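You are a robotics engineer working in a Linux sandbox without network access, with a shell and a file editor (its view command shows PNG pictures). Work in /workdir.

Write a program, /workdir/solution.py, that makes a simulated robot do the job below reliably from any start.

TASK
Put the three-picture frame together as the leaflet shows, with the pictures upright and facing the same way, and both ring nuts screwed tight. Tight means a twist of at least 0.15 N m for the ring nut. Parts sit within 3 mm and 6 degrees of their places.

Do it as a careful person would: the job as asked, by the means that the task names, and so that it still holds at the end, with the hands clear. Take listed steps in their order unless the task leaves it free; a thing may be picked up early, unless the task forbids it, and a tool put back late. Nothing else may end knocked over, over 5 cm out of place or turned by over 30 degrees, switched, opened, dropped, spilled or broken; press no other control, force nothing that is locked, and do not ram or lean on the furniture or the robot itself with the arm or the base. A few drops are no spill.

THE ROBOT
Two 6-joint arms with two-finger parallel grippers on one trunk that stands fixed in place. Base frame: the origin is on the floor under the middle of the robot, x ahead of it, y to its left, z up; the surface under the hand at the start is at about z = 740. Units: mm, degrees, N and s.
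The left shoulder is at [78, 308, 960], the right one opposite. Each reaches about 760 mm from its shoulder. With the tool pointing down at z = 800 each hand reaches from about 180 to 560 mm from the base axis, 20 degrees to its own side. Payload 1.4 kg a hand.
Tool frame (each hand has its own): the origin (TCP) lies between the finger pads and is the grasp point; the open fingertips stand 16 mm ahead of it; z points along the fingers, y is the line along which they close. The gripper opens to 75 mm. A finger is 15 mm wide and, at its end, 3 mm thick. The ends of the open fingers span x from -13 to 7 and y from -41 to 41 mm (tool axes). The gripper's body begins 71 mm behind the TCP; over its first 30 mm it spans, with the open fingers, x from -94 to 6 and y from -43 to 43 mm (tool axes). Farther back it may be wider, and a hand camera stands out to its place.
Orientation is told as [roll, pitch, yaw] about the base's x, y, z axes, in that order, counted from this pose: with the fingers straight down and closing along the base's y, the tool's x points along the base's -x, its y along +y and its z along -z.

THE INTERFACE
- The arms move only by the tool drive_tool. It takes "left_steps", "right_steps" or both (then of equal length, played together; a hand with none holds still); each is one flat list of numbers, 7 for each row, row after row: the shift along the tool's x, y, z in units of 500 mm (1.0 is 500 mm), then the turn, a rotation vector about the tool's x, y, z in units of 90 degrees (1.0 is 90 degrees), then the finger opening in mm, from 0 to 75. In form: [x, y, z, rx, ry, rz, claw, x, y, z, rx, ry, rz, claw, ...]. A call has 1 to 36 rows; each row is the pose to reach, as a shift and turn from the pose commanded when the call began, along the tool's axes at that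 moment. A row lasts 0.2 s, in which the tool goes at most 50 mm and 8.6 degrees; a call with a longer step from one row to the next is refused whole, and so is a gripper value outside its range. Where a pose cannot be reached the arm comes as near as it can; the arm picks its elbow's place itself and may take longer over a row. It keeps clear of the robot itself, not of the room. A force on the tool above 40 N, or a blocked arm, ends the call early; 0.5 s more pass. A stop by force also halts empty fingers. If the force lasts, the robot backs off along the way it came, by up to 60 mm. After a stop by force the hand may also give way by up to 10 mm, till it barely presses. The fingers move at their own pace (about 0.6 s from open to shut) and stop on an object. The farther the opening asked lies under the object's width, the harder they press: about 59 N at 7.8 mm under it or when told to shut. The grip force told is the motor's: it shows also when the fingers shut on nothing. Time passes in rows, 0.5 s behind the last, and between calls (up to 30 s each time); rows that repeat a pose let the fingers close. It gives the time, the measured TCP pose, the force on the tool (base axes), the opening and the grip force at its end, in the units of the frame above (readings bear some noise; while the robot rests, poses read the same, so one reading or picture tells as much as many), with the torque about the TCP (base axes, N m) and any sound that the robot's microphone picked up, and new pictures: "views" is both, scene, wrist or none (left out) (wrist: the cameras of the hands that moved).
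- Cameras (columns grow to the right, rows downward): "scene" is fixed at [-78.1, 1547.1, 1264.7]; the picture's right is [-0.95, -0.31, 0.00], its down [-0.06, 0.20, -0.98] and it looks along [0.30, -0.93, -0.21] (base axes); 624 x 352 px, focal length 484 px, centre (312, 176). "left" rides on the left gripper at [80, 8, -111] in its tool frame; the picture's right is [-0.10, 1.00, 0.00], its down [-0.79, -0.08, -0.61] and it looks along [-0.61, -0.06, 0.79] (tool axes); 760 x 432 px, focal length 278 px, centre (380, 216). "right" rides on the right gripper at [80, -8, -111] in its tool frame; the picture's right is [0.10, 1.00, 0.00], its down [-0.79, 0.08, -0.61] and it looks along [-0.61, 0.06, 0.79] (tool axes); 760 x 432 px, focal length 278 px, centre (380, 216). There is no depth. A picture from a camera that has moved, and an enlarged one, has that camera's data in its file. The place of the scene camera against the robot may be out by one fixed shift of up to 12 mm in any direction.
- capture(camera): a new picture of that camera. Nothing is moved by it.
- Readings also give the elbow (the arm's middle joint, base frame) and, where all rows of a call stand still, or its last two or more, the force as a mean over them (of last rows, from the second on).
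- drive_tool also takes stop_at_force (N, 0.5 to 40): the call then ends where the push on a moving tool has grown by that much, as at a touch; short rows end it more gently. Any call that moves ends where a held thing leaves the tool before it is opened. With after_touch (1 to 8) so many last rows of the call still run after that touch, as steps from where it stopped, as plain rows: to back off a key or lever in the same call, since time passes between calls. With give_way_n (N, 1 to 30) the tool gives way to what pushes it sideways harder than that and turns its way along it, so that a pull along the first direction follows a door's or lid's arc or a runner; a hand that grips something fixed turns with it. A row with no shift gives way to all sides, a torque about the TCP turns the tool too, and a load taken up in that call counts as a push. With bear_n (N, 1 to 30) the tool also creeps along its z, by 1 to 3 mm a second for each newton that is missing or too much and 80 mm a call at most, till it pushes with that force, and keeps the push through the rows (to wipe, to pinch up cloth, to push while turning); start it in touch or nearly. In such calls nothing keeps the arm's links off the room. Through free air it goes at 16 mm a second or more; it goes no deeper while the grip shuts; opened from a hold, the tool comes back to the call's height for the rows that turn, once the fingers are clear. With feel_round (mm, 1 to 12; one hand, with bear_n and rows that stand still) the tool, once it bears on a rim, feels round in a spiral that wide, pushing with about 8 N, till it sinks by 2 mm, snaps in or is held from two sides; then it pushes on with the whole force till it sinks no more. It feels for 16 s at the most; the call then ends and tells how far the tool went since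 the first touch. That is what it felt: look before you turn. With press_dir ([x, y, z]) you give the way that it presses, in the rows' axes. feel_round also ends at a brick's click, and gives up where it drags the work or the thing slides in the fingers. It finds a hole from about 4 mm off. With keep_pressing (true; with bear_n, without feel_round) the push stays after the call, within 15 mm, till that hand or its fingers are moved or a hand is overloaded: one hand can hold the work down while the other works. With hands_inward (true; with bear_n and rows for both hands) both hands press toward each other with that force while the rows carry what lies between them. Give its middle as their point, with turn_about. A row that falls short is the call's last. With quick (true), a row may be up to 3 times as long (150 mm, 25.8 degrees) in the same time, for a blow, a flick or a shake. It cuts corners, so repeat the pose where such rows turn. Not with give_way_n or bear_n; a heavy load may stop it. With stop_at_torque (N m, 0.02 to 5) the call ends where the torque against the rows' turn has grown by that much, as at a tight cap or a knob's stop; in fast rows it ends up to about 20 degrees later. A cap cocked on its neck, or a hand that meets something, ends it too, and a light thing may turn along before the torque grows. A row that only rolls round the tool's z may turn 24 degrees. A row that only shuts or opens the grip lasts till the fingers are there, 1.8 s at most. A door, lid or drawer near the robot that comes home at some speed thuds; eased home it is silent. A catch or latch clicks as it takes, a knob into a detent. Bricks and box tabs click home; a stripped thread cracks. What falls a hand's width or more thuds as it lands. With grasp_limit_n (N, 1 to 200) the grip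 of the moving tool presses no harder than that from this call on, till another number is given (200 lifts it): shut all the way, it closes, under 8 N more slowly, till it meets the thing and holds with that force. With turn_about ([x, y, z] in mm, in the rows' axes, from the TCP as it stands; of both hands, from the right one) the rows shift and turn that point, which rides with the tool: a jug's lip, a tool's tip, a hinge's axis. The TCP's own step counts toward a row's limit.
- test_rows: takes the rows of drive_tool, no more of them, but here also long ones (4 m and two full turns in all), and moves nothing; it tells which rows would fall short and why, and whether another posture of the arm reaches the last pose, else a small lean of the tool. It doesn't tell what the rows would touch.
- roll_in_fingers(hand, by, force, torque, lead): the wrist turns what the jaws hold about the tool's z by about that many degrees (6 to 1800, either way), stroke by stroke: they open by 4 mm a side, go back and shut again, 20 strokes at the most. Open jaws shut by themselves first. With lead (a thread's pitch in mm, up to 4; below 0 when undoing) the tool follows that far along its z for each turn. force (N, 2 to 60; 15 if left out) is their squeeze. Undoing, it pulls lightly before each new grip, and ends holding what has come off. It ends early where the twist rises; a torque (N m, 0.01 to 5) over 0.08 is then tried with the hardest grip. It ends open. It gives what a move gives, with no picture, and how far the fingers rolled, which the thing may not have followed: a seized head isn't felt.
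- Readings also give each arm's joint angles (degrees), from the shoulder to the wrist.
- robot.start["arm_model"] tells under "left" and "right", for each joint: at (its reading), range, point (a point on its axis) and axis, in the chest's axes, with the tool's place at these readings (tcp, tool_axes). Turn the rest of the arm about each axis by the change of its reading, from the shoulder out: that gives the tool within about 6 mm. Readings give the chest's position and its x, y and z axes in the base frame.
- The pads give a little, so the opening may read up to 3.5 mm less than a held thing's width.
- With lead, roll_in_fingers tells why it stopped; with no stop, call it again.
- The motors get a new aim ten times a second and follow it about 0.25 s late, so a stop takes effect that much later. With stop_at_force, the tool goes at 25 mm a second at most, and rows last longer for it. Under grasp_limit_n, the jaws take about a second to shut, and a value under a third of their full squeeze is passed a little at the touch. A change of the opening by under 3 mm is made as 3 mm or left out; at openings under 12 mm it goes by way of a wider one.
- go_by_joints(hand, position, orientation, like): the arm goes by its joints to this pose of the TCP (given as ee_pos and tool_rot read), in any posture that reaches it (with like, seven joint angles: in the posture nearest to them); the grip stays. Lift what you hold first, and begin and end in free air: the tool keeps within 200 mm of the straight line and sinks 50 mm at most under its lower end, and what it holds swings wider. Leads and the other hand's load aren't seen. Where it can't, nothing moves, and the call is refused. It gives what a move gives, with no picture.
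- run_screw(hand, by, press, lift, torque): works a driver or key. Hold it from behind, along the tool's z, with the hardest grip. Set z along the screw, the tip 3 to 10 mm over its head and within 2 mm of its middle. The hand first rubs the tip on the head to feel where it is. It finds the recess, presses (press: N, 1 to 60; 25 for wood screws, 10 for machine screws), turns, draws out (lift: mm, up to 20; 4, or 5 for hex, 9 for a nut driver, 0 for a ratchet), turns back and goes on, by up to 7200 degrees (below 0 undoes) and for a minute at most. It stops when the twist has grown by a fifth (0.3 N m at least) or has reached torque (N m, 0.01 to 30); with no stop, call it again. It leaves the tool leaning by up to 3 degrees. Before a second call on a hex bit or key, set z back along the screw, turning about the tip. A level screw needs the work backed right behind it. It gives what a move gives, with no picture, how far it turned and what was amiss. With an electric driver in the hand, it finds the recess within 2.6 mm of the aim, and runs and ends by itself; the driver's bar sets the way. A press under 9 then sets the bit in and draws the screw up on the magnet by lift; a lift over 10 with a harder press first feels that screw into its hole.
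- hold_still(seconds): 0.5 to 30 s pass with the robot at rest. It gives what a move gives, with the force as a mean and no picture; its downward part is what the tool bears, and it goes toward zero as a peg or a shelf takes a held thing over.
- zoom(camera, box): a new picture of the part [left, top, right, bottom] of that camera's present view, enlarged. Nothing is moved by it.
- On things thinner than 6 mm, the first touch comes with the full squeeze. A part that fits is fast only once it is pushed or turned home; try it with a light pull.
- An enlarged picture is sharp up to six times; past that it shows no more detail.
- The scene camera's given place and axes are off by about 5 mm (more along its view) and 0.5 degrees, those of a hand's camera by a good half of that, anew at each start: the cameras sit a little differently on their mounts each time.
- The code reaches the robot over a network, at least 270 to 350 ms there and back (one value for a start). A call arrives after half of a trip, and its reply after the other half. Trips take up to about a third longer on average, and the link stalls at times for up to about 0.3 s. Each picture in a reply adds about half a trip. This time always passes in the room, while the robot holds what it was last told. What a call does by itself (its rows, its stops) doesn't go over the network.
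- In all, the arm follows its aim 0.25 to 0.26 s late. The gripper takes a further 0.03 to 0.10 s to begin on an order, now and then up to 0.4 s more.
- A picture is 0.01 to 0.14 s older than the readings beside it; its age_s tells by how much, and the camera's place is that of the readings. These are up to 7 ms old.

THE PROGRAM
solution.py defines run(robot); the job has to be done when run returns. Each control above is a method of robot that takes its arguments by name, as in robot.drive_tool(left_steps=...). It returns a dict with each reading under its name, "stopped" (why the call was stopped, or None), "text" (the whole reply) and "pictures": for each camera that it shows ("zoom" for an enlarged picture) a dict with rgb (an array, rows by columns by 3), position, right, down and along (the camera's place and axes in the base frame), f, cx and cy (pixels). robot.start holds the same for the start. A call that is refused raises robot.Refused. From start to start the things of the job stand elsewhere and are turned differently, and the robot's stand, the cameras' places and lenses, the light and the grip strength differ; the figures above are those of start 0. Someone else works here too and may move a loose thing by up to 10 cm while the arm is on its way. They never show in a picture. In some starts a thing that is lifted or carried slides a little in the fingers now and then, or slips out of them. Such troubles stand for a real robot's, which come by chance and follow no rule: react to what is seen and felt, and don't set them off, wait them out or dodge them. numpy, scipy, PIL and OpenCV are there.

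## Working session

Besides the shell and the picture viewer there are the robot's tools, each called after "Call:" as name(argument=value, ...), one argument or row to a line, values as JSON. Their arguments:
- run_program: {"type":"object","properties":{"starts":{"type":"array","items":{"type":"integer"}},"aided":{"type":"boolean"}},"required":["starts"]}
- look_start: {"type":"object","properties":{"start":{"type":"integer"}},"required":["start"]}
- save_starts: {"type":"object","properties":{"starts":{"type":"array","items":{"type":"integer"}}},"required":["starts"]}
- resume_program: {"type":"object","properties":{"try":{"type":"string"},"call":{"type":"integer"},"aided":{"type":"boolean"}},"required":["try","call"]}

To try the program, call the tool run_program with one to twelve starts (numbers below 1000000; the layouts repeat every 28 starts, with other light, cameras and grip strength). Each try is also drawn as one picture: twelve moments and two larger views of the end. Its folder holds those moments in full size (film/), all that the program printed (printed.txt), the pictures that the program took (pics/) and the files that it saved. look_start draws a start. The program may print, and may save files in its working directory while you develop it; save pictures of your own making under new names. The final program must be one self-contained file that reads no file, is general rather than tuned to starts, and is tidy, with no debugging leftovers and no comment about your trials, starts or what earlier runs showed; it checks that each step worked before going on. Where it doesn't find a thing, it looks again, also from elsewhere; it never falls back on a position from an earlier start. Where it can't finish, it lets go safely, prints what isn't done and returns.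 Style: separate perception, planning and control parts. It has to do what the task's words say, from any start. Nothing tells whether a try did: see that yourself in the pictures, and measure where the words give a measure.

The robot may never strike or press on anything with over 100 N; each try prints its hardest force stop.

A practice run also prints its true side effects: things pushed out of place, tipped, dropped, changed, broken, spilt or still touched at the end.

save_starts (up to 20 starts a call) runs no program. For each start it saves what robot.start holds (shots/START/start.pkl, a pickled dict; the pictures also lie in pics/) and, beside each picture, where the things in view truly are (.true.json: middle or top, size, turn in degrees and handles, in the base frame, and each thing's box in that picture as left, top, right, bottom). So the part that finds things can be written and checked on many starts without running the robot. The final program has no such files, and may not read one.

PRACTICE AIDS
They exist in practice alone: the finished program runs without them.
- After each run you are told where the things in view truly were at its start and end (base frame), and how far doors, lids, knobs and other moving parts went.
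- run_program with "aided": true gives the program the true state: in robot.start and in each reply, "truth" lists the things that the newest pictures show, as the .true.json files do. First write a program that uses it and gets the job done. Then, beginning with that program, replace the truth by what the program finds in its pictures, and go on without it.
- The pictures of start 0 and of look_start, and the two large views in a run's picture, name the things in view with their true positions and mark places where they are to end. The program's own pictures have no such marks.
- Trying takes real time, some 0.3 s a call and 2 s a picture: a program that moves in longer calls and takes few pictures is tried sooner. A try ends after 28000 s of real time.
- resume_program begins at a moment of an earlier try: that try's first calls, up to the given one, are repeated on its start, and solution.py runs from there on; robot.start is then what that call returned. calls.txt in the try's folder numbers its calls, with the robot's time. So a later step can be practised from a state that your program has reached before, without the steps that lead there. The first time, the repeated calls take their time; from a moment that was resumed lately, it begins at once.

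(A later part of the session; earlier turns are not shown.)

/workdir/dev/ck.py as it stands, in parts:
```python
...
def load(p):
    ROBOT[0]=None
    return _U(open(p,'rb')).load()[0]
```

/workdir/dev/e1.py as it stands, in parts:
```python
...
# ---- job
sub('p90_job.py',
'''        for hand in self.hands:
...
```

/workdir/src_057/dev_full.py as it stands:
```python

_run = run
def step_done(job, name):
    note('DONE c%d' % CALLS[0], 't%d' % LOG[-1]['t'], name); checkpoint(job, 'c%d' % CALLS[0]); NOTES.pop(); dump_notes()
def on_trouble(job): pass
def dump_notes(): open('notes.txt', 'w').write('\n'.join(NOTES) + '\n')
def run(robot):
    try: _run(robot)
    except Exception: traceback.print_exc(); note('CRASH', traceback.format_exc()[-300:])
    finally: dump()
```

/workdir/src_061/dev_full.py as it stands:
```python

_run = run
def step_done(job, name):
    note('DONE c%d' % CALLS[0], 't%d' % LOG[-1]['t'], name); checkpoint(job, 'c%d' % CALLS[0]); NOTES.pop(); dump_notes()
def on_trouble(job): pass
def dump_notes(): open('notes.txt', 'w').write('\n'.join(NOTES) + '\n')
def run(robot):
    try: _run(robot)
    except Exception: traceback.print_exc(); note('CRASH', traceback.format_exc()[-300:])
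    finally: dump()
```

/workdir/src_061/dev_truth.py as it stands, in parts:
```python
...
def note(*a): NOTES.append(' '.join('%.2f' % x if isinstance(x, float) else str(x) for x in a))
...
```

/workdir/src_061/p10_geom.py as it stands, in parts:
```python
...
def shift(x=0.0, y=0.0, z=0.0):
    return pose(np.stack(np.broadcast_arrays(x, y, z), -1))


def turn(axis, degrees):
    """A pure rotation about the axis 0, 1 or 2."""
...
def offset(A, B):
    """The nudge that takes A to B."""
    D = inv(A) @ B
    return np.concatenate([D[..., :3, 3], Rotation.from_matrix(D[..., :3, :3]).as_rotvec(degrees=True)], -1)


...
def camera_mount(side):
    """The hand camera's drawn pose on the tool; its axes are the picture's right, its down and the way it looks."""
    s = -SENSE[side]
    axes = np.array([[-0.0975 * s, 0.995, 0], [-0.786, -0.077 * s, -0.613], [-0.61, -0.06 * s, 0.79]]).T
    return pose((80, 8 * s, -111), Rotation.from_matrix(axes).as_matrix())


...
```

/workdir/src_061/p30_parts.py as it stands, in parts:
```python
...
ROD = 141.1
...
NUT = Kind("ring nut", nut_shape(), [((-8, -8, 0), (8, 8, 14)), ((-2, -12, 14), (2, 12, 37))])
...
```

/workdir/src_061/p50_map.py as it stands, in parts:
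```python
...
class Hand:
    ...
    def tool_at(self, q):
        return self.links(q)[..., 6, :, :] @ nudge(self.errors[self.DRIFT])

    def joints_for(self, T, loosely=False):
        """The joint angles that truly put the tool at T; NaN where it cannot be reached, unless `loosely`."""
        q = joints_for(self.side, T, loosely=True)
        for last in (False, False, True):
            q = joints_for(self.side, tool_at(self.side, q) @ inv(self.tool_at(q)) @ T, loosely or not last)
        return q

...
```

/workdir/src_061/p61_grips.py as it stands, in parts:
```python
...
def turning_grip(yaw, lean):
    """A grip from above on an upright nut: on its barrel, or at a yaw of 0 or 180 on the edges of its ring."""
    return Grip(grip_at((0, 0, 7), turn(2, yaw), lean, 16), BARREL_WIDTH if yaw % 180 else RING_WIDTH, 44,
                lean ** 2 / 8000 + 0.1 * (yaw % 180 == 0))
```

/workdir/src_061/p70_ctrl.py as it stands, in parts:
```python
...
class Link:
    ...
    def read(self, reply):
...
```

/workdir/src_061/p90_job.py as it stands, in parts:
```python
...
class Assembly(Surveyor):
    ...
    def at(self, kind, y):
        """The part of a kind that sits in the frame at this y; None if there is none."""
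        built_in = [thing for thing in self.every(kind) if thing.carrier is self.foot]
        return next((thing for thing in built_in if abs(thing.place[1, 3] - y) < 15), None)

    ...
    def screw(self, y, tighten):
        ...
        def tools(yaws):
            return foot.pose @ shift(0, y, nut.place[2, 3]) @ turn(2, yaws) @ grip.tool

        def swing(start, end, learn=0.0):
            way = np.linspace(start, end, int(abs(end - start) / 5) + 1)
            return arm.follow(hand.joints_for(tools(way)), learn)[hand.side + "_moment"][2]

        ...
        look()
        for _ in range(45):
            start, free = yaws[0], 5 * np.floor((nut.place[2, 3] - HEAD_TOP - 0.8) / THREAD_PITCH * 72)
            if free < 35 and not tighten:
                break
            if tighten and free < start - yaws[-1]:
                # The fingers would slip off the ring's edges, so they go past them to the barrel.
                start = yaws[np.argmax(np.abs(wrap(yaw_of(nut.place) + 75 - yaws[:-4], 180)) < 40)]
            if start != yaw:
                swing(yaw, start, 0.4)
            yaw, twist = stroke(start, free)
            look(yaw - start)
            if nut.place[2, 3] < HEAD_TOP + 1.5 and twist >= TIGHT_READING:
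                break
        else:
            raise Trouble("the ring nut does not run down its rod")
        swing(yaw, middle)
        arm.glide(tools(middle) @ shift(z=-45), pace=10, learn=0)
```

```bash
cd /workdir && cat > /tmp/a.py <<'E'
exec(open('/workdir/dev/ck.py').read())
import glob, re
for p in sorted(glob.glob('/workdir/runs/063_start207/c*.pkl'), key=lambda p: int(re.findall(r'c(\d+)\.pkl', p)[0])):
    j = load(p); print(p[-9:], offset(camera_mount('left'), j.left.mount))
j = load('/workdir/runs/063_start207/c636.pkl'); h = j.left
nut = j.at(NUT, ROD); foot = j.foot
T = foot.pose @ shift(0, ROD, nut.place[2, 3]) @ turn(2, 60) @ turning_grip(0, 10).tool
q = h.joints_for(T); print(q, tool_at('left', q)[2, 3], offset(T, h.tool_at(q)))
E
python3 /tmp/a.py; sed -n 1,110p src/p50_map.py
```

```text
7/c50.pkl [-0.64 -0.38 1.84 -0.09 0.00 -0.06]
7/c94.pkl [-0.80 -0.43 1.86 -0.11 0.06 -0.07]
/c141.pkl [-0.75 -0.27 1.71 -0.07 0.03 -0.10]
/c172.pkl [-0.90 -0.26 1.80 -0.06 0.09 -0.10]
/c217.pkl [-0.82 -0.27 1.84 -0.06 0.06 -0.17]
/c280.pkl [-0.86 -0.27 1.84 -0.06 0.08 -0.16]
/c330.pkl [-0.84 -0.20 1.83 -0.03 0.07 -0.17]
/c378.pkl [-0.82 -0.27 1.82 -0.06 0.06 -0.18]
/c443.pkl [-0.94 -0.68 1.83 -0.23 0.11 -0.17]
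/c502.pkl [-0.96 -0.66 1.84 -0.21 0.12 -0.17]
/c567.pkl [-0.97 -0.66 1.83 -0.21 0.12 -0.17]
/c636.pkl [-1.08 -0.59 1.80 -0.19 0.18 -0.18]
/c923.pkl [-1.25 -0.68 1.74 -0.22 0.24 -0.17]
c1023.pkl [-1.24 -0.67 1.75 -0.22 0.24 -0.17]
[22.10 50.47 50.01 72.97 99.62 81.79] 898.1075609424208 [-0.00 -0.00 -0.01 -0.00 0.00 -0.00]
# ======================================================================================================================
# Perception: one Kalman filter over the errors of both arms and the poses of all things
# ======================================================================================================================

class Hand:
    """Where a tool truly is: its arm's readings, put right by what has been learned of that arm.

    The errors are a nudge of each joint's seat, the joints' sag under the arm's weight, their backlash, a nudge of
    the tool that holds only near the present posture, and a nudge of the camera on its mount.
    """
    SEATS, SAG, BACKLASH, DRIFT, MOUNT = slice(0, 36), slice(36, 42), slice(42, 48), slice(48, 54), slice(54, 60)
    USUAL_TORQUES = np.array([0, 9, 5.5, 0.4, 0, 0])
    DRIFT_DOUBT = spread([0.8] * 3, [0.2] * 3)
    DOUBT = block_diag(spread(9, 3, 4, 0.6, 0.6, 0.8), spread(0.5, 0.4, 0.5, 0.3, 1.0, 0.2),
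                       spread(0.5, 0.4, 1.0, 0.2, 0.8, 0.25), spread(0.5, 0.4, 2.4, 0.1, 2.0, 0.1),
                       spread(1.3, 0.4, 0.5, 1.4, 0.25, 0.1), spread(1.3, 1.8, 4.0, 0.25, 0.1, 1.7),
                       spread(0.01, 0.04, 0.4, 0.4, 0.5, 0.01), spread(0.04, 0.03, 0.03, 0.02, 0.04, 0.03),
                       DRIFT_DOUBT, spread([2.6] * 3, [0.25] * 3))

    def __init__(self, side):
        self.side, self.block = side, None
        self.errors = np.zeros(len(self.DOUBT))
        self.errors[self.BACKLASH] = 0.13, 0.03, 0.0, 0.0, 0.06, 0.03
        self.reading, self.play, self.opening = None, np.zeros(6), WIDEST

    @property
    def joints(self):
        return self.reading + self.errors[self.BACKLASH] * self.play

    def links(self, q):
        sag = self.errors[self.SAG] * (weight_torques(self.side, q) - self.USUAL_TORQUES)
        return links(self.side, q + sag, pose(JOINT_PLACES) @ nudge(self.errors[self.SEATS].reshape(6, 6)))

    def tool_at(self, q):
        return self.links(q)[..., 6, :, :] @ nudge(self.errors[self.DRIFT])

    def joints_for(self, T, loosely=False):
        """The joint angles that truly put the tool at T; NaN where it cannot be reached, unless `loosely`."""
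        q = joints_for(self.side, T, loosely=True)
        for last in (False, False, True):
            q = joints_for(self.side, tool_at(self.side, q) @ inv(self.tool_at(q)) @ T, loosely or not last)
        return q

    @property
    def pose(self):
        return self.tool_at(self.joints)

    @property
    def mount(self):
        return camera_mount(self.side) @ nudge(self.errors[self.MOUNT])

    @property
    def camera(self):
        return self.pose @ self.mount

    def jacobian(self, size):
        poses, J = self.links(self.joints), joint_jacobian(self.side, self.joints)
        seats = [adjoint(inv(poses[6]) @ joint @ inv(rotation))
                 for joint, rotation in zip(poses, joint_turns(self.side, self.joints))]
        load = weight_torques(self.side, self.joints) - self.USUAL_TORQUES
        H = np.zeros((6, size))
        H[:, self.block] = np.hstack(seats + [J * load, J * self.play, np.eye(6), np.zeros((6, 6))])
        return H

    def camera_jacobian(self, size):
        H = adjoint(inv(self.mount)) @ self.jacobian(size)
        H[:, self.block][:, self.MOUNT] = np.eye(6)
        return H

    def correct(self, step):
        self.errors += step


class Thing:
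    """A thing of some kind, at a place on its carrier: a hand, another thing, or None for the table."""

    def __init__(self, kind, place, carrier=None):
        self.kind, self.place, self.carrier, self.block = kind, place, carrier, None

    @property
    def pose(self):
        return self.place if self.carrier is None else self.carrier.pose @ self.place

    def jacobian(self, size):
        H = np.zeros((6, size)) if self.carrier is None else adjoint(inv(self.place)) @ self.carrier.jacobian(size)
        H[:, self.block] = np.eye(6)
        return H

    def correct(self, step):
        self.place = self.place @ nudge(step)


class Map:
    """The two hands, the things, and the joint covariance of all that is unknown about them."""

    def __init__(self):
        self.P, self.things = np.zeros((0, 0)), []
        self.hands = {side: Hand(side) for side in SENSE}
        for hand in self.hands.values():
            self._enter(hand, Hand.DOUBT)

    def _enter(self, body, doubt):
        body.block = slice(len(self.P), len(self.P) + len(doubt))
        self.P = block_diag(self.P, doubt)

    def add(self, kind, place, doubt, carrier=None):
        thing = Thing(kind, place, carrier)
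        self._enter(thing, doubt)
        self.things.append(thing)
        return thing
```

```bash
cd /workdir && python3 - <<'E'
import sys; sys.path.insert(0,'dev'); from sub import *
sub('p90_job.py', '''            if start != yaw:
                swing(yaw, start, 0.4)
''', '''            swing(yaw, start, 0.4)
            for _ in range(2):
                if offset(tools(start), hand.pose)[2] < -3:     # too high to get a good hold of the barrel
                    note('  too high', offset(tools(start), hand.pose))
                    swing(start, start, 0.7)
''')
E
./mk.sh src/dev_truth.py src/dev_full.py && for s in 200 201 208; do echo "== $s"; W=170 ./nt 063_start$s | grep -B5 'TROUBLE' | cut -c1-150; done
```

```text
== 200
DONE c379 t666 picture 3
move head rail 0.25 right lean 35 34.00 [510.97 -135.66 847.11] True
  near [-1.08 -0.11 0.09 -0.07 0.09 -0.26]
take head rail right miss [0.76 0.33 -0.26 -0.06 -0.09 0.05] width 33.70
STOP 388 stopped in row 4 (right hand): the held thing left the tool; the commanded pose is now the measured one
TROUBLE c389 the right arm was stopped: stopped in row 4 (right hand): the held thing left the tool; the commanded pose is now the measured one 
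== 201
DONE c347 t579 picture 3
move head rail 0.23 right lean 30 34.00 [466.53 -34.73 847.06] True
  near [0.38 0.33 0.35 0.20 -0.19 0.07]
take head rail right miss [0.60 -0.19 -0.12 0.32 0.23 0.12] width 33.60
STOP 356 stopped in row 4 (right hand): the held thing left the tool; the commanded pose is now the measured one
TROUBLE c357 the right arm was stopped: stopped in row 4 (right hand): the held thing left the tool; the commanded pose is now the measured one 
--
ORIENT right False 0 0.97/42 0.90/20 0.93/20 0.90/12 0.97/17 tilt 0.1
move head rail 0.57 right lean 25 34.00 [466.66 -34.89 847.03] True
  near [-0.73 -0.49 -0.17 -0.03 0.05 -0.03]
take head rail right miss [-2.31 0.38 -0.25 -0.05 -0.34 0.02] width 33.60
STOP 388 stopped in row 4 (right hand): the held thing left the tool; the commanded pose is now the measured one
TROUBLE c389 the right arm was stopped: stopped in row 4 (right hand): the held thing left the tool; the commanded pose is now the measured one 
--
put down 5 [-0.37 -1.86 2.03]
move ring nut 0.36 left lean 73 24.00 [467.65 105.98 867.97] True
  near [2.24 -1.31 2.02 -0.19 0.16 -0.09]
take ring nut left miss [-0.70 0.57 0.11 -0.03 -0.11 0.09] width 22.70
STOP 646 stopped in row 10 (left hand): the held thing left the tool; the commanded pose is now the measured one
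TROUBLE c647 the left arm was stopped: stopped in row 10 (left hand): the held thing left the tool; the commanded pose is now the measured one 
== 208
  dragged [-47.63 27.50 0.00] [-42.76 24.85 2.54]
D v567 l ring nut score 0.76  sup [0.89 0.89 0.89] 49 at 592,70 tilt 11 dz -5 true 11
move ring nut 2.34 left lean 81 17.88 [412.87 -62.33 751.24] False
  near [-0.32 -0.02 1.19 -0.00 -0.15 -0.15]
take ring nut left miss [0.95 0.25 -2.21 -0.05 0.03 0.08] width 0.00
TROUBLE c623 the ring nut is not in the fingers 
```

Call:
run_program(
  starts=[206,207,210,211,212,213,214,215,224,225],
  aided=true,
)

```text
start 206: the program ran to its end; ended at 1823 s after 974 calls; force stops 0; side effects: none; picture: runs/064_start206/film.png
truly, at the start (base frame, mm): grooved post middle [351.0, 401.0, 788.0], turned -89.0 degrees; grooved post middle [352.0, 311.0, 788.0], turned -89.0 degrees; grooved post middle [421.0, 402.0, 788.0], turned -89.0 degrees; grooved post middle [422.0, 312.0, 788.0], turned -89.0 degrees; small flower picture middle [438.0, -348.0, 780.0], turned -87.0 degrees; small elephant picture middle [338.0, -352.0, 780.0], turned -87.0 degrees; small fish picture middle [538.0, -343.0, 780.0], turned -87.0 degrees; head rail middle [434.0, -250.0, 753.0], turned 3.0 degrees; ring nut middle [562.0, 218.0, 746.0], turned -179.0 degrees; ring nut middle [539.0, 367.0, 751.0], turned -123.0 degrees; foot rail middle [465.0, 20.0, 815.0], turned -90.0 degrees; frame holder middle [465.0, 20.0, 753.0], turned -90.0 degrees; frame post tray middle [452.0, 353.0, 748.0], turned -89.0 degrees; small picture tray middle [437.0, -312.0, 749.0], turned -87.0 degrees
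truly, at the end (base frame, mm): grooved post middle [464.0, -101.0, 810.0], turned 89.0 degrees; grooved post middle [465.0, 142.0, 810.0], turned 90.0 degrees; grooved post middle [465.0, -20.0, 810.0], turned -90.0 degrees; grooved post middle [465.0, 61.0, 810.0], turned -90.0 degrees; small flower picture middle [465.0, 101.0, 812.0], turned -90.0 degrees; small elephant picture middle [465.0, 21.0, 812.0], turned -90.0 degrees; small fish picture middle [465.0, -60.0, 812.0], turned -90.0 degrees; head rail middle [465.0, 21.0, 856.0], turned 90.0 degrees; ring nut middle [465.0, 162.0, 882.0], turned 46.0 degrees; ring nut middle [465.0, -120.0, 882.0], turned 127.0 degrees; small picture tray middle [437.0, -312.0, 749.0], turned -87.0 degrees; frame post tray middle [451.0, 353.0, 748.0], turned -89.0 degrees
The frame is put together.

start 207: the program ran to its end; ended at 1732 s after 864 calls; force stops 0; side effects: none; picture: runs/064_start207/film.png
truly, at the start (base frame, mm): grooved post middle [404.0, 319.0, 788.0], turned -89.0 degrees; grooved post middle [406.0, 229.0, 788.0], turned -89.0 degrees; grooved post middle [474.0, 321.0, 788.0], turned -89.0 degrees; grooved post middle [476.0, 231.0, 788.0], turned -89.0 degrees; small flower picture middle [480.0, -391.0, 780.0], turned -84.0 degrees; small elephant picture middle [380.0, -401.0, 780.0], turned -84.0 degrees; small fish picture middle [579.0, -382.0, 780.0], turned -84.0 degrees; head rail middle [470.0, -294.0, 753.0], turned 6.0 degrees; ring nut middle [653.0, 322.0, 752.0], turned 19.0 degrees; ring nut middle [576.0, 233.0, 763.0], turned -89.0 degrees; small picture tray middle [476.0, -356.0, 749.0], turned -84.0 degrees; frame post tray middle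 [505.0, 272.0, 748.0], turned -89.0 degrees
truly, at the end (base frame, mm): grooved post middle [515.0, 91.0, 810.0], turned -89.0 degrees; grooved post middle [515.0, -151.0, 810.0], turned 90.0 degrees; grooved post middle [515.0, 10.0, 810.0], turned -89.0 degrees; grooved post middle [515.0, -70.0, 810.0], turned 90.0 degrees; small flower picture middle [515.0, 51.0, 812.0], turned -90.0 degrees; small elephant picture middle [515.0, -30.0, 812.0], turned -90.0 degrees; small fish picture middle [515.0, -111.0, 812.0], turned -90.0 degrees; head rail middle [515.0, -30.0, 856.0], turned 90.0 degrees; ring nut middle [516.0, 111.0, 882.0], turned 24.0 degrees; ring nut middle [515.0, -171.0, 882.0], turned 66.0 degrees; small picture tray middle [476.0, -356.0, 749.0], turned -84.0 degrees; frame post tray middle [505.0, 272.0, 748.0], turned -89.0 degrees
The frame is put together.

start 210: the program ran to its end; ended at 1876 s after 999 calls; force stops 0; side effects: none; picture: runs/064_start210/film.png
truly, at the start (base frame, mm): grooved post middle [346.0, 418.0, 788.0], turned -94.0 degrees; grooved post middle [339.0, 329.0, 788.0], turned -94.0 degrees; grooved post middle [416.0, 413.0, 788.0], turned -94.0 degrees; grooved post middle [409.0, 324.0, 788.0], turned -94.0 degrees; small flower picture middle [448.0, -342.0, 780.0], turned -86.0 degrees; small elephant picture middle [348.0, -350.0, 780.0], turned -86.0 degrees; small fish picture middle [548.0, -334.0, 780.0], turned -86.0 degrees; head rail middle [440.0, -244.0, 753.0], turned 4.0 degrees; ring nut middle [514.0, 356.0, 751.0], turned 161.0 degrees; ring nut middle [633.0, 201.0, 746.0], turned 7.0 degrees; frame post tray middle [442.0, 361.0, 748.0], turned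 -94.0 degrees; foot rail middle [465.0, 20.0, 815.0], turned -90.0 degrees; small picture tray middle [445.0, -306.0, 749.0], turned -86.0 degrees; frame holder middle [465.0, 20.0, 753.0], turned -90.0 degrees
truly, at the end (base frame, mm): grooved post middle [465.0, 60.0, 810.0], turned -90.0 degrees; grooved post middle [465.0, 142.0, 810.0], turned 90.0 degrees; grooved post middle [465.0, -21.0, 810.0], turned -90.0 degrees; grooved post middle [465.0, -102.0, 810.0], turned 89.0 degrees; small flower picture middle [465.0, 101.0, 812.0], turned -90.0 degrees; small elephant picture middle [465.0, 20.0, 812.0], turned -90.0 degrees; small fish picture middle [465.0, -61.0, 812.0], turned -90.0 degrees; head rail middle [465.0, 20.0, 856.0], turned 90.0 degrees; ring nut middle [465.0, -121.0, 882.0], turned 105.0 degrees; ring nut middle [466.0, 161.0, 882.0], turned -135.0 degrees; frame post tray middle [442.0, 361.0, 748.0], turned -94.0 degrees; small picture tray middle [445.0, -306.0, 749.0], turned -86.0 degrees
Trouble: the left arm cannot reach.
Trouble: the left arm was stopped: stopped in row 3 (left hand): the held thing left the tool; the commanded pose is now the measured one.
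The frame is put together.

start 211: the program ran to its end; ended at 1734 s after 897 calls; force stops 0; side effects: none; picture: runs/064_start211/film.png
truly, at the start (base frame, mm): grooved post middle [307.0, 389.0, 788.0], turned -92.0 degrees; grooved post middle [305.0, 299.0, 788.0], turned -92.0 degrees; grooved post middle [377.0, 387.0, 788.0], turned -92.0 degrees; grooved post middle [375.0, 297.0, 788.0], turned -92.0 degrees; small flower picture middle [405.0, -356.0, 780.0], turned -83.0 degrees; small elephant picture middle [306.0, -369.0, 780.0], turned -83.0 degrees; small fish picture middle [504.0, -343.0, 780.0], turned -83.0 degrees; head rail middle [392.0, -259.0, 753.0], turned 7.0 degrees; ring nut middle [555.0, 331.0, 752.0], turned 172.0 degrees; ring nut middle [522.0, 264.0, 751.0], turned -16.0 degrees; small picture tray middle [400.0, -320.0, 749.0], turned -83.0 degrees; frame post tray middle [406.0, 336.0, 748.0], turned -92.0 degrees
truly, at the end (base frame, mm): grooved post middle [415.0, 61.0, 810.0], turned -90.0 degrees; grooved post middle [415.0, 141.0, 810.0], turned 90.0 degrees; grooved post middle [415.0, -101.0, 810.0], turned 89.0 degrees; grooved post middle [415.0, -20.0, 810.0], turned -90.0 degrees; small flower picture middle [415.0, 101.0, 812.0], turned -90.0 degrees; small elephant picture middle [415.0, 20.0, 812.0], turned -90.0 degrees; small fish picture middle [415.0, -61.0, 812.0], turned -90.0 degrees; head rail middle [415.0, 20.0, 856.0], turned 90.0 degrees; ring nut middle [415.0, 161.0, 882.0], turned 57.0 degrees; ring nut middle [415.0, -121.0, 882.0], turned -22.0 degrees; small picture tray middle [400.0, -320.0, 749.0], turned -83.0 degrees; frame post tray middle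 [406.0, 336.0, 748.0], turned -92.0 degrees
Trouble: the left arm was stopped: stopped in row 2 (left hand): the held thing left the tool; the commanded pose is now the measured one.
The frame is put together.

start 212: the program ran to its end; ended at 2083 s after 1000 calls; force stops 0; side effects: none; picture: runs/064_start212/film.png
truly, at the start (base frame, mm): grooved post middle [343.0, 262.0, 788.0], turned -99.0 degrees; grooved post middle [330.0, 173.0, 788.0], turned -99.0 degrees; grooved post middle [412.0, 252.0, 788.0], turned -99.0 degrees; grooved post middle [399.0, 163.0, 788.0], turned -99.0 degrees; small flower picture middle [445.0, -507.0, 780.0], turned -85.0 degrees; small elephant picture middle [346.0, -516.0, 780.0], turned -85.0 degrees; small fish picture middle [545.0, -498.0, 780.0], turned -85.0 degrees; head rail middle [437.0, -410.0, 753.0], turned 5.0 degrees; ring nut middle [636.0, 195.0, 746.0], turned 2.0 degrees; ring nut middle [519.0, 127.0, 751.0], turned -53.0 degrees; small picture tray middle [442.0, -471.0, 749.0], turned -85.0 degrees; frame post tray middle [434.0, 198.0, 748.0], turned -99.0 degrees
truly, at the end (base frame, mm): grooved post middle [466.0, -8.0, 810.0], turned -90.0 degrees; grooved post middle [465.0, -170.0, 810.0], turned -90.0 degrees; grooved post middle [465.0, -89.0, 810.0], turned -90.0 degrees; grooved post middle [465.0, -251.0, 810.0], turned -90.0 degrees; small flower picture middle [466.0, -48.0, 812.0], turned -90.0 degrees; small elephant picture middle [465.0, -129.0, 812.0], turned -90.0 degrees; small fish picture middle [465.0, -210.0, 812.0], turned -90.0 degrees; head rail middle [465.0, -130.0, 856.0], turned 90.0 degrees; ring nut middle [466.0, 11.0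, 882.0], turned 28.0 degrees; ring nut middle [465.0, -271.0, 882.0], turned -66.0 degrees; small picture tray middle [442.0, -471.0, 749.0], turned -85.0 degrees; frame post tray middle [434.0, 198.0, 748.0], turned -99.0 degrees; foot rail middle [465.0, -129.0, 815.0], turned -90.0 degrees; frame holder middle [465.0, -130.0, 753.0], turned -90.0 degrees
Trouble: no way was found to take the picture.
Trouble: the picture is not where it was.
Trouble: no way was found to take the picture.
The frame is put together.

start 213: the program ran to its end; ended at 1767 s after 898 calls; force stops 0; side effects: none; picture: runs/064_start213/film.png
truly, at the start (base frame, mm): grooved post middle [382.0, 387.0, 788.0], turned -88.0 degrees; grooved post middle [385.0, 297.0, 788.0], turned -88.0 degrees; grooved post middle [452.0, 389.0, 788.0], turned -88.0 degrees; grooved post middle [455.0, 299.0, 788.0], turned -88.0 degrees; small flower picture middle [453.0, -395.0, 780.0], turned -87.0 degrees; small elephant picture middle [353.0, -400.0, 780.0], turned -87.0 degrees; small fish picture middle [553.0, -390.0, 780.0], turned -87.0 degrees; head rail middle [448.0, -297.0, 753.0], turned 3.0 degrees; ring nut middle [586.0, 319.0, 751.0], turned -14.0 degrees; ring nut middle [572.0, 265.0, 751.0], turned 77.0 degrees; small picture tray middle [451.0, -359.0, 749.0], turned -87.0 degrees; frame post tray middle [484.0, 340.0, 748.0], turned -88.0 degrees
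truly, at the end (base frame, mm): grooved post middle [465.0, 91.0, 810.0], turned 90.0 degrees; grooved post middle [465.0, 10.0, 810.0], turned -90.0 degrees; grooved post middle [465.0, -71.0, 810.0], turned -90.0 degrees; grooved post middle [465.0, -152.0, 810.0], turned 89.0 degrees; small flower picture middle [465.0, 51.0, 812.0], turned -90.0 degrees; small elephant picture middle [465.0, -30.0, 812.0], turned -90.0 degrees; small fish picture middle [465.0, -111.0, 812.0], turned -90.0 degrees; head rail middle [465.0, -30.0, 856.0], turned 90.0 degrees; ring nut middle [466.0, 111.0, 882.0], turned -59.0 degrees; ring nut middle [464.0, -171.0, 882.0], turned -15.0 degrees; small picture tray middle [451.0, -359.0, 749.0], turned -87.0 degrees; frame post tray middle [484.0, 340.0, 748.0], turned -88.0 degrees
The frame is put together.

start 214: the program ran to its end; ended at 1731 s after 892 calls; force stops 0; side effects: none; picture: runs/064_start214/film.png
truly, at the start (base frame, mm): grooved post middle [329.0, 282.0, 788.0], turned -94.0 degrees; grooved post middle [323.0, 193.0, 788.0], turned -94.0 degrees; grooved post middle [399.0, 277.0, 788.0], turned -94.0 degrees; grooved post middle [393.0, 188.0, 788.0], turned -94.0 degrees; small flower picture middle [442.0, -442.0, 780.0], turned -87.0 degrees; small elephant picture middle [342.0, -447.0, 780.0], turned -87.0 degrees; small fish picture middle [542.0, -437.0, 780.0], turned -87.0 degrees; head rail middle [437.0, -344.0, 753.0], turned 3.0 degrees; ring nut middle [531.0, 191.0, 751.0], turned -121.0 degrees; ring nut middle [560.0, 275.0, 751.0], turned 39.0 degrees; foot rail middle [465.0, -80.0, 815.0], turned -90.0 degrees; frame holder middle [465.0, -80.0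, 753.0], turned -90.0 degrees; frame post tray middle [426.0, 225.0, 748.0], turned -94.0 degrees; small picture tray middle [440.0, -406.0, 749.0], turned -87.0 degrees
truly, at the end (base frame, mm): grooved post middle [466.0, 41.0, 810.0], turned -90.0 degrees; grooved post middle [465.0, -120.0, 810.0], turned 90.0 degrees; grooved post middle [465.0, -39.0, 810.0], turned -90.0 degrees; grooved post middle [465.0, -201.0, 810.0], turned 90.0 degrees; small flower picture middle [465.0, 1.0, 812.0], turned -90.0 degrees; small elephant picture middle [465.0, -80.0, 812.0], turned -90.0 degrees; small fish picture middle [465.0, -161.0, 812.0], turned -90.0 degrees; head rail middle [465.0, -80.0, 856.0], turned 90.0 degrees; ring nut middle [464.0, -221.0, 882.0], turned -52.0 degrees; ring nut middle [466.0, 61.0, 882.0], turned -61.0 degrees; small picture tray middle [440.0, -406.0, 749.0], turned -87.0 degrees; frame post tray middle [426.0, 225.0, 748.0], turned -94.0 degrees
The frame is put together.

start 215: the program ran to its end; ended at 1597 s after 800 calls; force stops 0; side effects: none; picture: runs/064_start215/film.png
truly, at the start (base frame, mm): grooved post middle [299.0, 474.0, 788.0], turned -98.0 degrees; grooved post middle [286.0, 385.0, 788.0], turned -98.0 degrees; grooved post middle [368.0, 464.0, 788.0], turned -98.0 degrees; grooved post middle [356.0, 375.0, 788.0], turned -98.0 degrees; small flower picture middle [397.0, -298.0, 780.0], turned -94.0 degrees; small elephant picture middle [298.0, -292.0, 780.0], turned -94.0 degrees; small fish picture middle [497.0, -305.0, 780.0], turned -94.0 degrees; head rail middle [404.0, -201.0, 753.0], turned -4.0 degrees; ring nut middle [509.0, 369.0, 751.0], turned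 108.0 degrees; ring nut middle [473.0, 418.0, 751.0], turned 118.0 degrees; foot rail middle [415.0, 70.0, 815.0], turned -90.0 degrees; frame post tray middle [391.0, 411.0, 748.0], turned -98.0 degrees; frame holder middle [415.0, 70.0, 753.0], turned -90.0 degrees; small picture tray middle [400.0, -263.0, 749.0], turned -94.0 degrees
truly, at the end (base frame, mm): grooved post middle [415.0, 110.0, 810.0], turned -90.0 degrees; grooved post middle [415.0, 191.0, 810.0], turned 90.0 degrees; grooved post middle [414.0, -52.0, 810.0], turned -91.0 degrees; grooved post middle [415.0, 30.0, 810.0], turned -90.0 degrees; small flower picture middle [415.0, 150.0, 812.0], turned -90.0 degrees; small elephant picture middle [415.0, 70.0, 812.0], turned -90.0 degrees; small fish picture middle [414.0, -11.0, 812.0], turned -90.0 degrees; head rail middle [414.0, 70.0, 856.0], turned 90.0 degrees; ring nut middle [415.0, 211.0, 882.0], turned 39.0 degrees; ring nut middle [415.0, -71.0, 882.0], turned 18.0 degrees; frame post tray middle [391.0, 411.0, 748.0], turned -98.0 degrees; small picture tray middle [400.0, -263.0, 749.0], turned -94.0 degrees; foot rail middle [415.0, 70.0, 815.0], turned -90.0 degrees
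The frame is put together.

start 224: the program ran to its end; ended at 1639 s after 804 calls; force stops 0; side effects: none; picture: runs/064_start224/film.png
truly, at the start (base frame, mm): grooved post middle [358.0, 239.0, 788.0], turned -96.0 degrees; grooved post middle [349.0, 149.0, 788.0], turned -96.0 degrees; grooved post middle [427.0, 232.0, 788.0], turned -96.0 degrees; grooved post middle [418.0, 142.0, 788.0], turned -96.0 degrees; small flower picture middle [439.0, -479.0, 780.0], turned -92.0 degrees; small elephant picture middle [339.0, -477.0, 780.0], turned -92.0 degrees; small fish picture middle [539.0, -482.0, 780.0], turned -92.0 degrees; head rail middle [442.0, -381.0, 753.0], turned -2.0 degrees; ring nut middle [597.0, 177.0, 751.0], turned -161.0 degrees; ring nut middle [535.0, 88.0, 751.0], turned -138.0 degrees; foot rail middle [465.0, -130.0, 815.0], turned -90.0 degrees; frame holder middle [465.0, -130.0, 753.0], turned -90.0 degrees; small picture tray middle [440.0, -443.0, 749.0], turned -92.0 degrees; frame post tray middle [452.0, 179.0, 748.0], turned -96.0 degrees; picture frame leaflet middle [754.0, -179.0, 873.0], turned -96.0 degrees
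truly, at the end (base frame, mm): grooved post middle [465.0, -8.0, 810.0], turned 90.0 degrees; grooved post middle [465.0, -170.0, 810.0], turned -90.0 degrees; grooved post middle [465.0, -89.0, 810.0], turned -90.0 degrees; grooved post middle [465.0, -251.0, 810.0], turned -90.0 degrees; small flower picture middle [465.0, -49.0, 812.0], turned -90.0 degrees; small elephant picture middle [465.0, -130.0, 812.0], turned -90.0 degrees; small fish picture middle [465.0, -211.0, 812.0], turned -90.0 degrees; head rail middle [465.0, -130.0, 856.0], turned 90.0 degrees; ring nut middle [466.0, 11.0, 882.0], turned 20.0 degrees; ring nut middle [464.0, -271.0, 882.0], turned 77.0 degrees; small picture tray middle [440.0, -443.0, 749.0], turned -92.0 degrees; frame post tray middle [452.0, 179.0, 748.0], turned -96.0 degrees; foot rail middle [465.0, -130.0, 815.0], turned -90.0 degrees; frame holder middle [465.0, -130.0, 753.0], turned -90.0 degrees
The frame is put together.

start 225: the program ran to its end; ended at 1721 s after 865 calls; force stops 0; side effects: none; picture: runs/064_start225/film.png
truly, at the start (base frame, mm): grooved post middle [360.0, 314.0, 788.0], turned -94.0 degrees; grooved post middle [354.0, 224.0, 788.0], turned -94.0 degrees; grooved post middle [430.0, 310.0, 788.0], turned -94.0 degrees; grooved post middle [424.0, 220.0, 788.0], turned -94.0 degrees; small flower picture middle [445.0, -453.0, 780.0], turned -85.0 degrees; small elephant picture middle [346.0, -462.0, 780.0], turned -85.0 degrees; small fish picture middle [545.0, -445.0, 780.0], turned -85.0 degrees; head rail middle [437.0, -356.0, 753.0], turned 5.0 degrees; ring nut middle [551.0, 104.0, 746.0], turned 113.0 degrees; ring nut middle [606.0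, 214.0, 753.0], turned 155.0 degrees; foot rail middle [465.0, -80.0, 815.0], turned -90.0 degrees; frame holder middle [465.0, -80.0, 753.0], turned -90.0 degrees; frame post tray middle [457.0, 258.0, 748.0], turned -94.0 degrees; small picture tray middle [442.0, -418.0, 749.0], turned -85.0 degrees
truly, at the end (base frame, mm): grooved post middle [465.0, 41.0, 810.0], turned -89.0 degrees; grooved post middle [465.0, -121.0, 810.0], turned 90.0 degrees; grooved post middle [465.0, -40.0, 810.0], turned -91.0 degrees; grooved post middle [465.0, -202.0, 810.0], turned 90.0 degrees; small flower picture middle [466.0, 1.0, 812.0], turned -90.0 degrees; small elephant picture middle [465.0, -80.0, 812.0], turned -90.0 degrees; small fish picture middle [465.0, -161.0, 812.0], turned -90.0 degrees; head rail middle [465.0, -80.0, 856.0], turned 90.0 degrees; ring nut middle [465.0, -221.0, 882.0], turned -46.0 degrees; ring nut middle [465.0, 61.0, 882.0], turned -62.0 degrees; small picture tray middle [442.0, -418.0, 749.0], turned -85.0 degrees; frame post tray middle [457.0, 258.0, 748.0], turned -94.0 degrees
The frame is put together.
```

```bash
cd /workdir; cp -r src src_064; W=200 ./nt 064_start212 | grep 'TROUBLE\|^move pic\|^take pic\|D v.*picture\|^R pic\|DONE.*picture' | cut -c1-170; echo; W=200 ./nt 064_start210 | grep -B7 -A2 'TROUBLE' | cut -c1-170; grep -c 'too high' runs/064*/notes.txt | tr '\n' ' '; grep -h 'ROUTE short' runs/064*/notes.txt | tr '\n' ' '
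```

```text
D v29 r picture score 0.25 LOST sup [0.49 0.42 0.41] 23 at 529,-473 tilt 1 dz 7 true 30
D v30 r picture score 0.21 LOST sup [0.32 0.27 0.17] 17 at 436,-398 tilt 1 dz -7 true 109
D v32 r picture score 0.70  sup [0.85 0.85 0.83] 30 at 439,-515 tilt 1 dz -6 true 10
D v33 r picture score 0.65  sup [0.92 0.92 0.91] 28 at 535,-500 tilt 0 dz -6 true 10
D v34 r picture score 0.64  sup [0.81 0.50 0.47] 18 at 283,-425 tilt 1 dz 9 true 111
R picture [0.03 -6.64 -0.05] yaw -0 tilt 0/0 small flower p 1
R picture [-0.67 -7.15 -0.04] yaw -0 tilt 0/0 small fish pic -123
R picture [-78.32 87.46 -4.84] yaw -0 tilt 0/0 small elephant 45
move picture inf left lean 10 70.00 [465.11 -134.76 831.03] True
TROUBLE c247 no way was found to take the picture 
D v225 r picture score 0.25 LOST sup [0.45 0.44 0.39] 22 at 538,-476 tilt 0 dz -1 true 23
D v226 r picture score 0.20 LOST sup [0.30 0.29 0.26] 16 at 445,-401 tilt 1 dz 0 true 106
D v228 r picture score 0.73  sup [0.85 0.83 0.83] 34 at 451,-518 tilt 0 dz -2 true 13
D v229 r picture score 0.64  sup [0.90 0.89 0.87] 33 at 544,-500 tilt 0 dz 0 true 2
D v230 r picture score 0.60  sup [0.83 0.78 0.48] 17 at 292,-425 tilt 1 dz 6 true 106
move picture 0.87 right lean 10 70.00 [465.14 -134.56 830.95] True
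TROUBLE c292 the picture is not where it was 
D v277 r picture score 0.27  sup [0.55 0.47 0.41] 18 at 538,-479 tilt 0 dz 2 true 20
D v278 r picture score 0.21 LOST sup [0.27 0.25 0.24] 18 at 445,-401 tilt 0 dz 1 true 106
D v281 r picture score 0.73  sup [0.85 0.84 0.82] 31 at 451,-518 tilt 0 dz -3 true 13
D v282 r picture score 0.67  sup [0.92 0.90 0.48] 18 at 289,-425 tilt 1 dz 7 true 107
D v283 r picture score 0.42  sup [0.85 0.84 0.84] 31 at 343,-518 tilt 1 dz -3 true 4
move picture inf left lean 10 70.00 [465.00 -134.24 830.95] True
TROUBLE c333 no way was found to take the picture 
D v328 r picture score 0.33 LOST sup [0.47 0.47 0.37] 22 at 535,-479 tilt 1 dz 3 true 21
D v329 r picture score 0.21 LOST sup [0.38 0.22 0.20] 16 at 442,-401 tilt 1 dz -0 true 106
D v332 r picture score 0.66  sup [0.81 0.80 0.77] 31 at 451,-518 tilt 1 dz -3 true 13
D v333 r picture score 0.66 LOST sup [0.82 0.28 0.25] 24 at 298,-425 tilt 1 dz 2 true 103
D v334 r picture score 0.44 LOST sup [0.22 0.14 0.13] 35 at 367,-419 tilt 1 dz -1 true 99
D v335 r picture score 0.42  sup [0.78 0.77 0.74] 30 at 343,-518 tilt 0 dz -3 true 4
D v336 r picture score 0.37 LOST sup [0.23 0.21 0.18] 36 at 394,-410 tilt 1 dz -0 true 110
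D v337 r picture score 0.35 LOST sup [0.32 0.17 0.13] 37 at 325,-416 tilt 1 dz 0 true 102
D v338 r picture score 0.26  sup [0.90 0.84 0.79] 19 at 544,-518 tilt 1 dz 5 true 20
move picture 0.00 right lean 25 70.00 [465.24 -134.34 830.93] True
take picture right miss [-0.53 0.33 0.63 -0.04 -0.35 -0.18] width 69.00
DONE c417 t846 picture 1
move picture 0.01 right lean 25 70.00 [466.34 -53.45 830.84] True
take picture right miss [0.00 -0.18 -0.82 -0.04 -0.10 0.10] width 69.00
DONE c459 t915 picture 2
move picture 0.01 right lean 25 70.00 [465.49 -215.80 831.00] True
take picture right miss [-0.03 -0.05 -0.52 -0.31 -0.15 -0.17] width 69.00
DONE c494 t971 picture 3

move ring nut 1.38 left lean 129 17.88 [355.47 14.77 751.33] False
  near [-0.95 1.38 -1.10 -0.23 -0.12 0.09]
take ring nut left miss [0.98 0.82 -2.11 -0.17 -0.37 -0.01] width 14.40
put down 5 [1.23 -0.27 -3.47]
put down 9 [2.97 -1.78 -3.77]
move ring nut 0.59 left lean 73 24.00 [461.26 155.20 868.01] True
  near [-0.87 3.70 -0.17 -0.81 -0.84 -0.34]
TROUBLE c601 the left arm cannot reach 
ORIENT left False 0 0.90/58 0.85/37 0.56/6 0.96/6 0.93/5 0.97/6 tilt 0.0
ORIENT left False -5 0.89/50 0.95/32 0.70/4 0.96/6 0.93/5 0.98/4 tilt 0.2
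--
  near [-1.55 -1.47 -2.45 0.39 -0.15 -0.18]
take ring nut left miss [0.35 -0.79 0.16 0.06 0.23 -0.49] width 15.60
put down 5 [-0.21 0.18 -0.84]
move ring nut 0.50 left lean 73 24.00 [454.29 157.45 868.06] True
  near [-1.22 -1.22 0.57 0.10 0.38 0.14]
take ring nut left miss [-1.95 0.14 -0.63 -0.24 0.05 0.07] width 22.80
STOP 683 stopped in row 3 (left hand): the held thing left the tool; the commanded pose is now the measured one
TROUBLE c684 the left arm was stopped: stopped in row 3 (left hand): the held thing left the tool; the commanded pose is now the measured one 
ORIENT left False 0 0.87/60 0.85/37 0.63/4 0.95/4 0.98/4 0.00/0 tilt 0.1
ORIENT left False -5 0.87/52 0.94/32 0.72/4 0.97/3 0.98/4 0.00/0 tilt 0.1
runs/064_start206/notes.txt:0 runs/064_start207/notes.txt:0 runs/064_start210/notes.txt:0 runs/064_start211/notes.txt:0 runs/064_start212/notes.txt:1 runs/064_start213/notes.txt:1 runs/064_start214/notes.txt:0 runs/064_start215/notes.txt:0 runs/064_start224/notes.txt:0 runs/064_start225/notes.txt:0 ROUTE short 5.10 ROUTE short 4.96 ROUTE short 5.58 ROUTE short 0.64 ROUTE short 7.07 ROUTE short 5.98 ROUTE short 4.27 ROUTE short 0.96 
```

```bash
cd /workdir && python3 dev/full.py runs/064_start212 34 282 >/dev/null; W=200 ./nt 064_start212 | grep 'D v.*head\|^R ' | head -20 | cut -c1-150; sed -n 1,138p src/p40_spot.py
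```

```text
D v95 r head rail score 0.77  sup [0.89 0.89 0.89] 48 at 402,-419 tilt 1 dz -2 true 36
R foot rail [1.86 -5.97 0.05] yaw -1 tilt 0/0  
R leaflet [7.33 -8.33 -0.42] yaw -1 tilt 2/0  
R post [5.10 -3.35 0.08] yaw 1 tilt 0/0  
R post [5.58 -4.61 0.05] yaw -2 tilt 0/0  
R post [7.02 -4.31 -0.01] yaw -1 tilt 0/0  
R post [6.68 -3.05 -0.08] yaw -1 tilt 0/0  
R tray [2.37 -4.54 -4.43] yaw -1 tilt 0/0  
R ring nut [8.14 -7.48 -0.87] yaw -1 tilt 106/105  
R ring nut [4.89 -6.81 4.02] yaw -0 tilt 106/105  
R picture [0.03 -6.64 -0.05] yaw -0 tilt 0/0 small flower p 1
R picture [-0.67 -7.15 -0.04] yaw -0 tilt 0/0 small fish pic -123
R picture [-78.32 87.46 -4.84] yaw -0 tilt 0/0 small elephant 45
R tray [-8.25 -7.31 -5.38] yaw -0 tilt 0/0  
R head rail [-2.89 -6.65 -0.04] yaw -1 tilt 0/0  
R missing []
D v245 r head rail score 0.89  sup [0.97 0.97 0.97] 36 at 451,-412 tilt 1 dz 3 true 14
D v280 r head rail score 0.91  sup [0.77 0.72 0.70] 51 at 430,-412 tilt 3 dz 14 true 7
D v298 r head rail score 0.95  sup [0.98 0.98 0.98] 39 at 444,-412 tilt 1 dz 3 true 7
D v331 r head rail score 0.91  sup [0.70 0.66 0.66] 52 at 430,-412 tilt 2 dz 15 true 7
# ======================================================================================================================
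# Perception: spotting things anywhere on the table by their colours
# ======================================================================================================================

@dataclass
class Clue:
    """How a kind of thing is spotted. Points and poses are given from the ground under the thing's middle."""
    kind: Kind
    colour: str             # shows at the points `inner`
    inner: np.ndarray
    against: str            # does not show at the points `outer`
    outer: np.ndarray
    rests: list             # the poses that the thing may have
    least: float            # the score that a place needs
    support: float = 0.65   # the share of the outline that then has to be found there
    pieces: int = 15        # and the number of its pieces that have to show
    view: float = 0.85      # the share of the points that has to be in view
    step: float = 3         # places are tried on a grid of this size, at these yaws, from `nearest` mm ahead on
    yaws: range = range(1)
    nearest: float = 220
    level: float = TABLE + 4
    give: float = 2.5       # how far the level, the tilt and the yaw may be off
    sway: float = 0.4
    spin: float = 3.0
    base: Kind = None       # the rail that the thing lies on, if it is not on the table


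def rail_points(height):
    along = np.linspace(-144, 144, 19)
    around = np.r_[lattice((-34, 34), along[::3], height), lattice((-8, 0, 8), (-170, -160, 160, 170), height)]
    return "walnut", lattice((-10, 10), along, height), "walnut", around


def tray_rim(out):
    return np.r_[lattice((-165 - out, 165 + out), np.linspace(-90, 90, 6), 8),
                 lattice(np.linspace(-140, 140, 8), (-105 - out, 105 + out), 8)]


CLUES = {clue.kind: clue for clue in (
    Clue(FOOT, *rail_points(RAIL_TOP - TABLE), [shift(z=RAIL_TOP - TABLE)], 0.7,
         view=0.7, step=7, yaws=range(-24, 25, 3), level=TABLE, give=0.3, sway=0.1),
    Clue(LEAFLET,
         "pale", np.r_[lattice(-90, np.linspace(-195, 195, 9), 10), lattice(-71, np.linspace(-195, 195, 9), 50)],
         "pale", np.r_[lattice(-110, np.linspace(-195, 195, 9), 0), lattice(-90, (-250, -230, 230, 250), (10, 30))],
         [np.eye(4)], 0.6,
         pieces=13, view=0.6, step=10, yaws=range(-24, 25, 4), nearest=600, level=TABLE, give=1.0, sway=1.0),
    Clue(HEAD, *rail_points(14), [shift(y=y) for y in range(-60, 61, 20)], 0.7,
         support=0.8, step=7, yaws=range(0, 180, 4)),
    Clue(POST, "teal", lattice((-5, 5), (-5, 5), np.linspace(20, 82, 5)), "teal", lattice(0, 0, (-12, -6, 108, 116)),
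         [turn(2, yaw) for yaw in range(0, 180, 45)], 0.75, spin=15),
    Clue(CARD, "art", lattice(0, np.linspace(-16, 16, 5), np.linspace(26, 46, 4)),
         "tinged", np.r_[lattice(0, (-32, 32), (22, 50, 66)), lattice(0, (-15, 0, 15), 66)],
         [turn(2, yaw) for yaw in (-25, 0, 25)], 0.2, view=0.99, spin=10),
    Clue(TRAY, "pale", tray_rim(-12), "pale", tray_rim(15), [np.eye(4)], 0.65,
         view=0.7, step=10, yaws=range(-90, 90, 5), level=TABLE, give=0.5, sway=0.2),
    Clue(NUT, "brass", lattice((-8, -3, 3, 8), (-8, -3, 3, 8), 9), "brass", ring_of(circle(30, 10), 9),
         [turn(2, yaw) @ shift(x=-14) @ LYING for yaw in range(0, 360, 40)]
         + [turn(2, yaw) for yaw in range(0, 180, 45)], 0.25, pieces=32, view=0.75, sway=7, spin=15))}
# For parts that have fallen: a post on its side with its top away from the robot, and a nut on the head rail.
FALLEN = [Clue(POST, "teal", lattice(np.linspace(-36, 36, 7), (-4, 4), 12),
               "teal", np.r_[lattice((-30, 0, 30), (-26, 26), 9), lattice((-60, 60), (-5, 5), 9)],
               LYING_POSTS, 0.7, yaws=range(-90, 90, 10), sway=3, spin=8),
          replace(CLUES[NUT], base=HEAD)]
# For a nut that leans on something, with its ring or with its barrel.
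LEANING = replace(CLUES[NUT], support=0.8, give=4, sway=14, rests=[
    turn(2, yaw) @ shift(z=height) @ turn(1, tilt) @ turn(2, roll) @ shift(z=-12)
    for tilt, height in ((70, 10), (135, 14)) for roll in (0, 60, 120) for yaw in range(0, 360, 60)])
ART_HUES = {"flower": 3.0, "elephant": 42.0, "fish": -123.0}


def chroma(rgb):
    """How red (against green) and how yellow (against blue) colours are, whatever their brightness."""
    return -np.diff(np.log(rgb + 8), axis=-1)


class Overview:
    """A whole picture, with its colours told against the table's own."""
    RANGE = 580

    def __init__(self, shot, camera):
        self.shot, tones = shot, np.dstack([chroma(shot.smooth), np.log(shot.smooth.mean(2) + 8)])
        pixels = shot.project(apply(inv(camera), lattice(np.arange(280, 640, 10), np.arange(-520, 521, 10), TABLE)))
        samples = shot.lookup(tones, pixels[shot.inside(pixels)])
        by_warmth = samples[np.argsort(samples[:, :2].sum(1))]
        wood = np.median(by_warmth[int(0.6 * len(samples)):int(0.85 * len(samples))], 0)
        red, yellow, light = np.moveaxis(tones - wood, -1, 0)
        around = cv2.medianBlur(np.clip(128 + 100 * yellow, 0, 255).astype(np.uint8), 41) / 100 - 1.28
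        self.colours = {
            "walnut": np.maximum((red - 0.04) / 0.1, np.minimum((-light - 0.12) / 0.15, (red + 0.14) / 0.06)),
            "pale": (-red - 0.04) / 0.06,
            "teal": (-red - 0.3) / 0.15,
            "art": np.maximum(red - 0.12, -yellow - 0.42) / 0.15,
            "tinged": np.minimum((red + 0.08) / 0.15, 0.6),
            "brass": (yellow - around - 0.04) / 0.35}

    def open_view(self, blockers):
        """Which pixels show none of the blockers."""
        columns, rows = (np.arange(1.5, size, 4) for size in self.shot.size)
        shut = hidden(2000 * self.shot.rays(lattice(rows, columns)[:, ::-1]), blockers).reshape(len(rows), -1)
        return cv2.resize(np.uint8(~shut), self.shot.rgb.shape[1::-1], interpolation=cv2.INTER_NEAREST)

    def guess(self, clue, camera, blockers, taken, base=None):
        """The likeliest place for a thing, on the table or on a rail, away from the places `taken`; or None."""
        shot = self.shot
        spots = lattice(np.arange(clue.nearest, 900, clue.step), np.arange(-650, 650, clue.step), clue.level)
        if base:
            spots = apply(base.pose, lattice(range(-15, 16, 3), range(-150, 151, 3), base.kind.bounds[0, 1, 2]))
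        spots = spots[np.linalg.norm(spots - camera[:3, 3], axis=1) < self.RANGE + np.ptp(clue.inner[:, 1]) / 2]
        apart = 12 + 0.5 * np.ptp(clue.inner[:, :2], axis=0).max()
        for place in taken:
            spots = spots[np.linalg.norm((spots - place[:3, 3])[:, :2], axis=1) > apart]
        free = self.open_view(blockers)
        colours = [np.float32(np.clip(self.colours[name], 0, 1) * free) for name in (clue.colour, clue.against)]
        best, least = None, clue.least
        for yaw in clue.yaws:
            sums = []
            for points, colour in zip((clue.inner, clue.outer), colours):
                pixels = shot.project(apply(inv(camera), spots)[:, None] + apply(turn(2, yaw), points) @ camera[:3, :3])
                inside = shot.inside(pixels)
                sums.append([(shot.lookup(image, pixels) * inside).mean(1) for image in (colour, free)])
            (inner, seen), (outer, seen_around) = sums
            contrast = inner / np.maximum(seen, 0.1) - outer / np.maximum(seen_around, 0.3)
            scores = contrast * np.sqrt(seen) * (seen + seen_around > 2 * clue.view)
            if len(scores) and scores.max() > least:
                best, least = pose(spots[scores.argmax()]) @ turn(2, yaw), scores.max()
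        SCORE[0] = least
        return best


def art_hue(shot, seen):
    """The hue, in degrees, of what is painted on a picture that stands at the pose `seen` in the camera."""
    face = lattice(-2.5, np.arange(-31, 32), np.arange(20, 67))
    tones = chroma(shot.lookup(shot.smooth, shot.project(apply(seen, face))))
    tones -= np.median(tones[np.argsort(np.linalg.norm(tones, axis=1))[:len(tones) // 3]], 0)
    painted = tones[np.argsort(-np.linalg.norm(tones, axis=1))[:len(tones) // 5]]
    return np.degrees(np.arctan2(*np.median(painted, 0)[::-1]))
```

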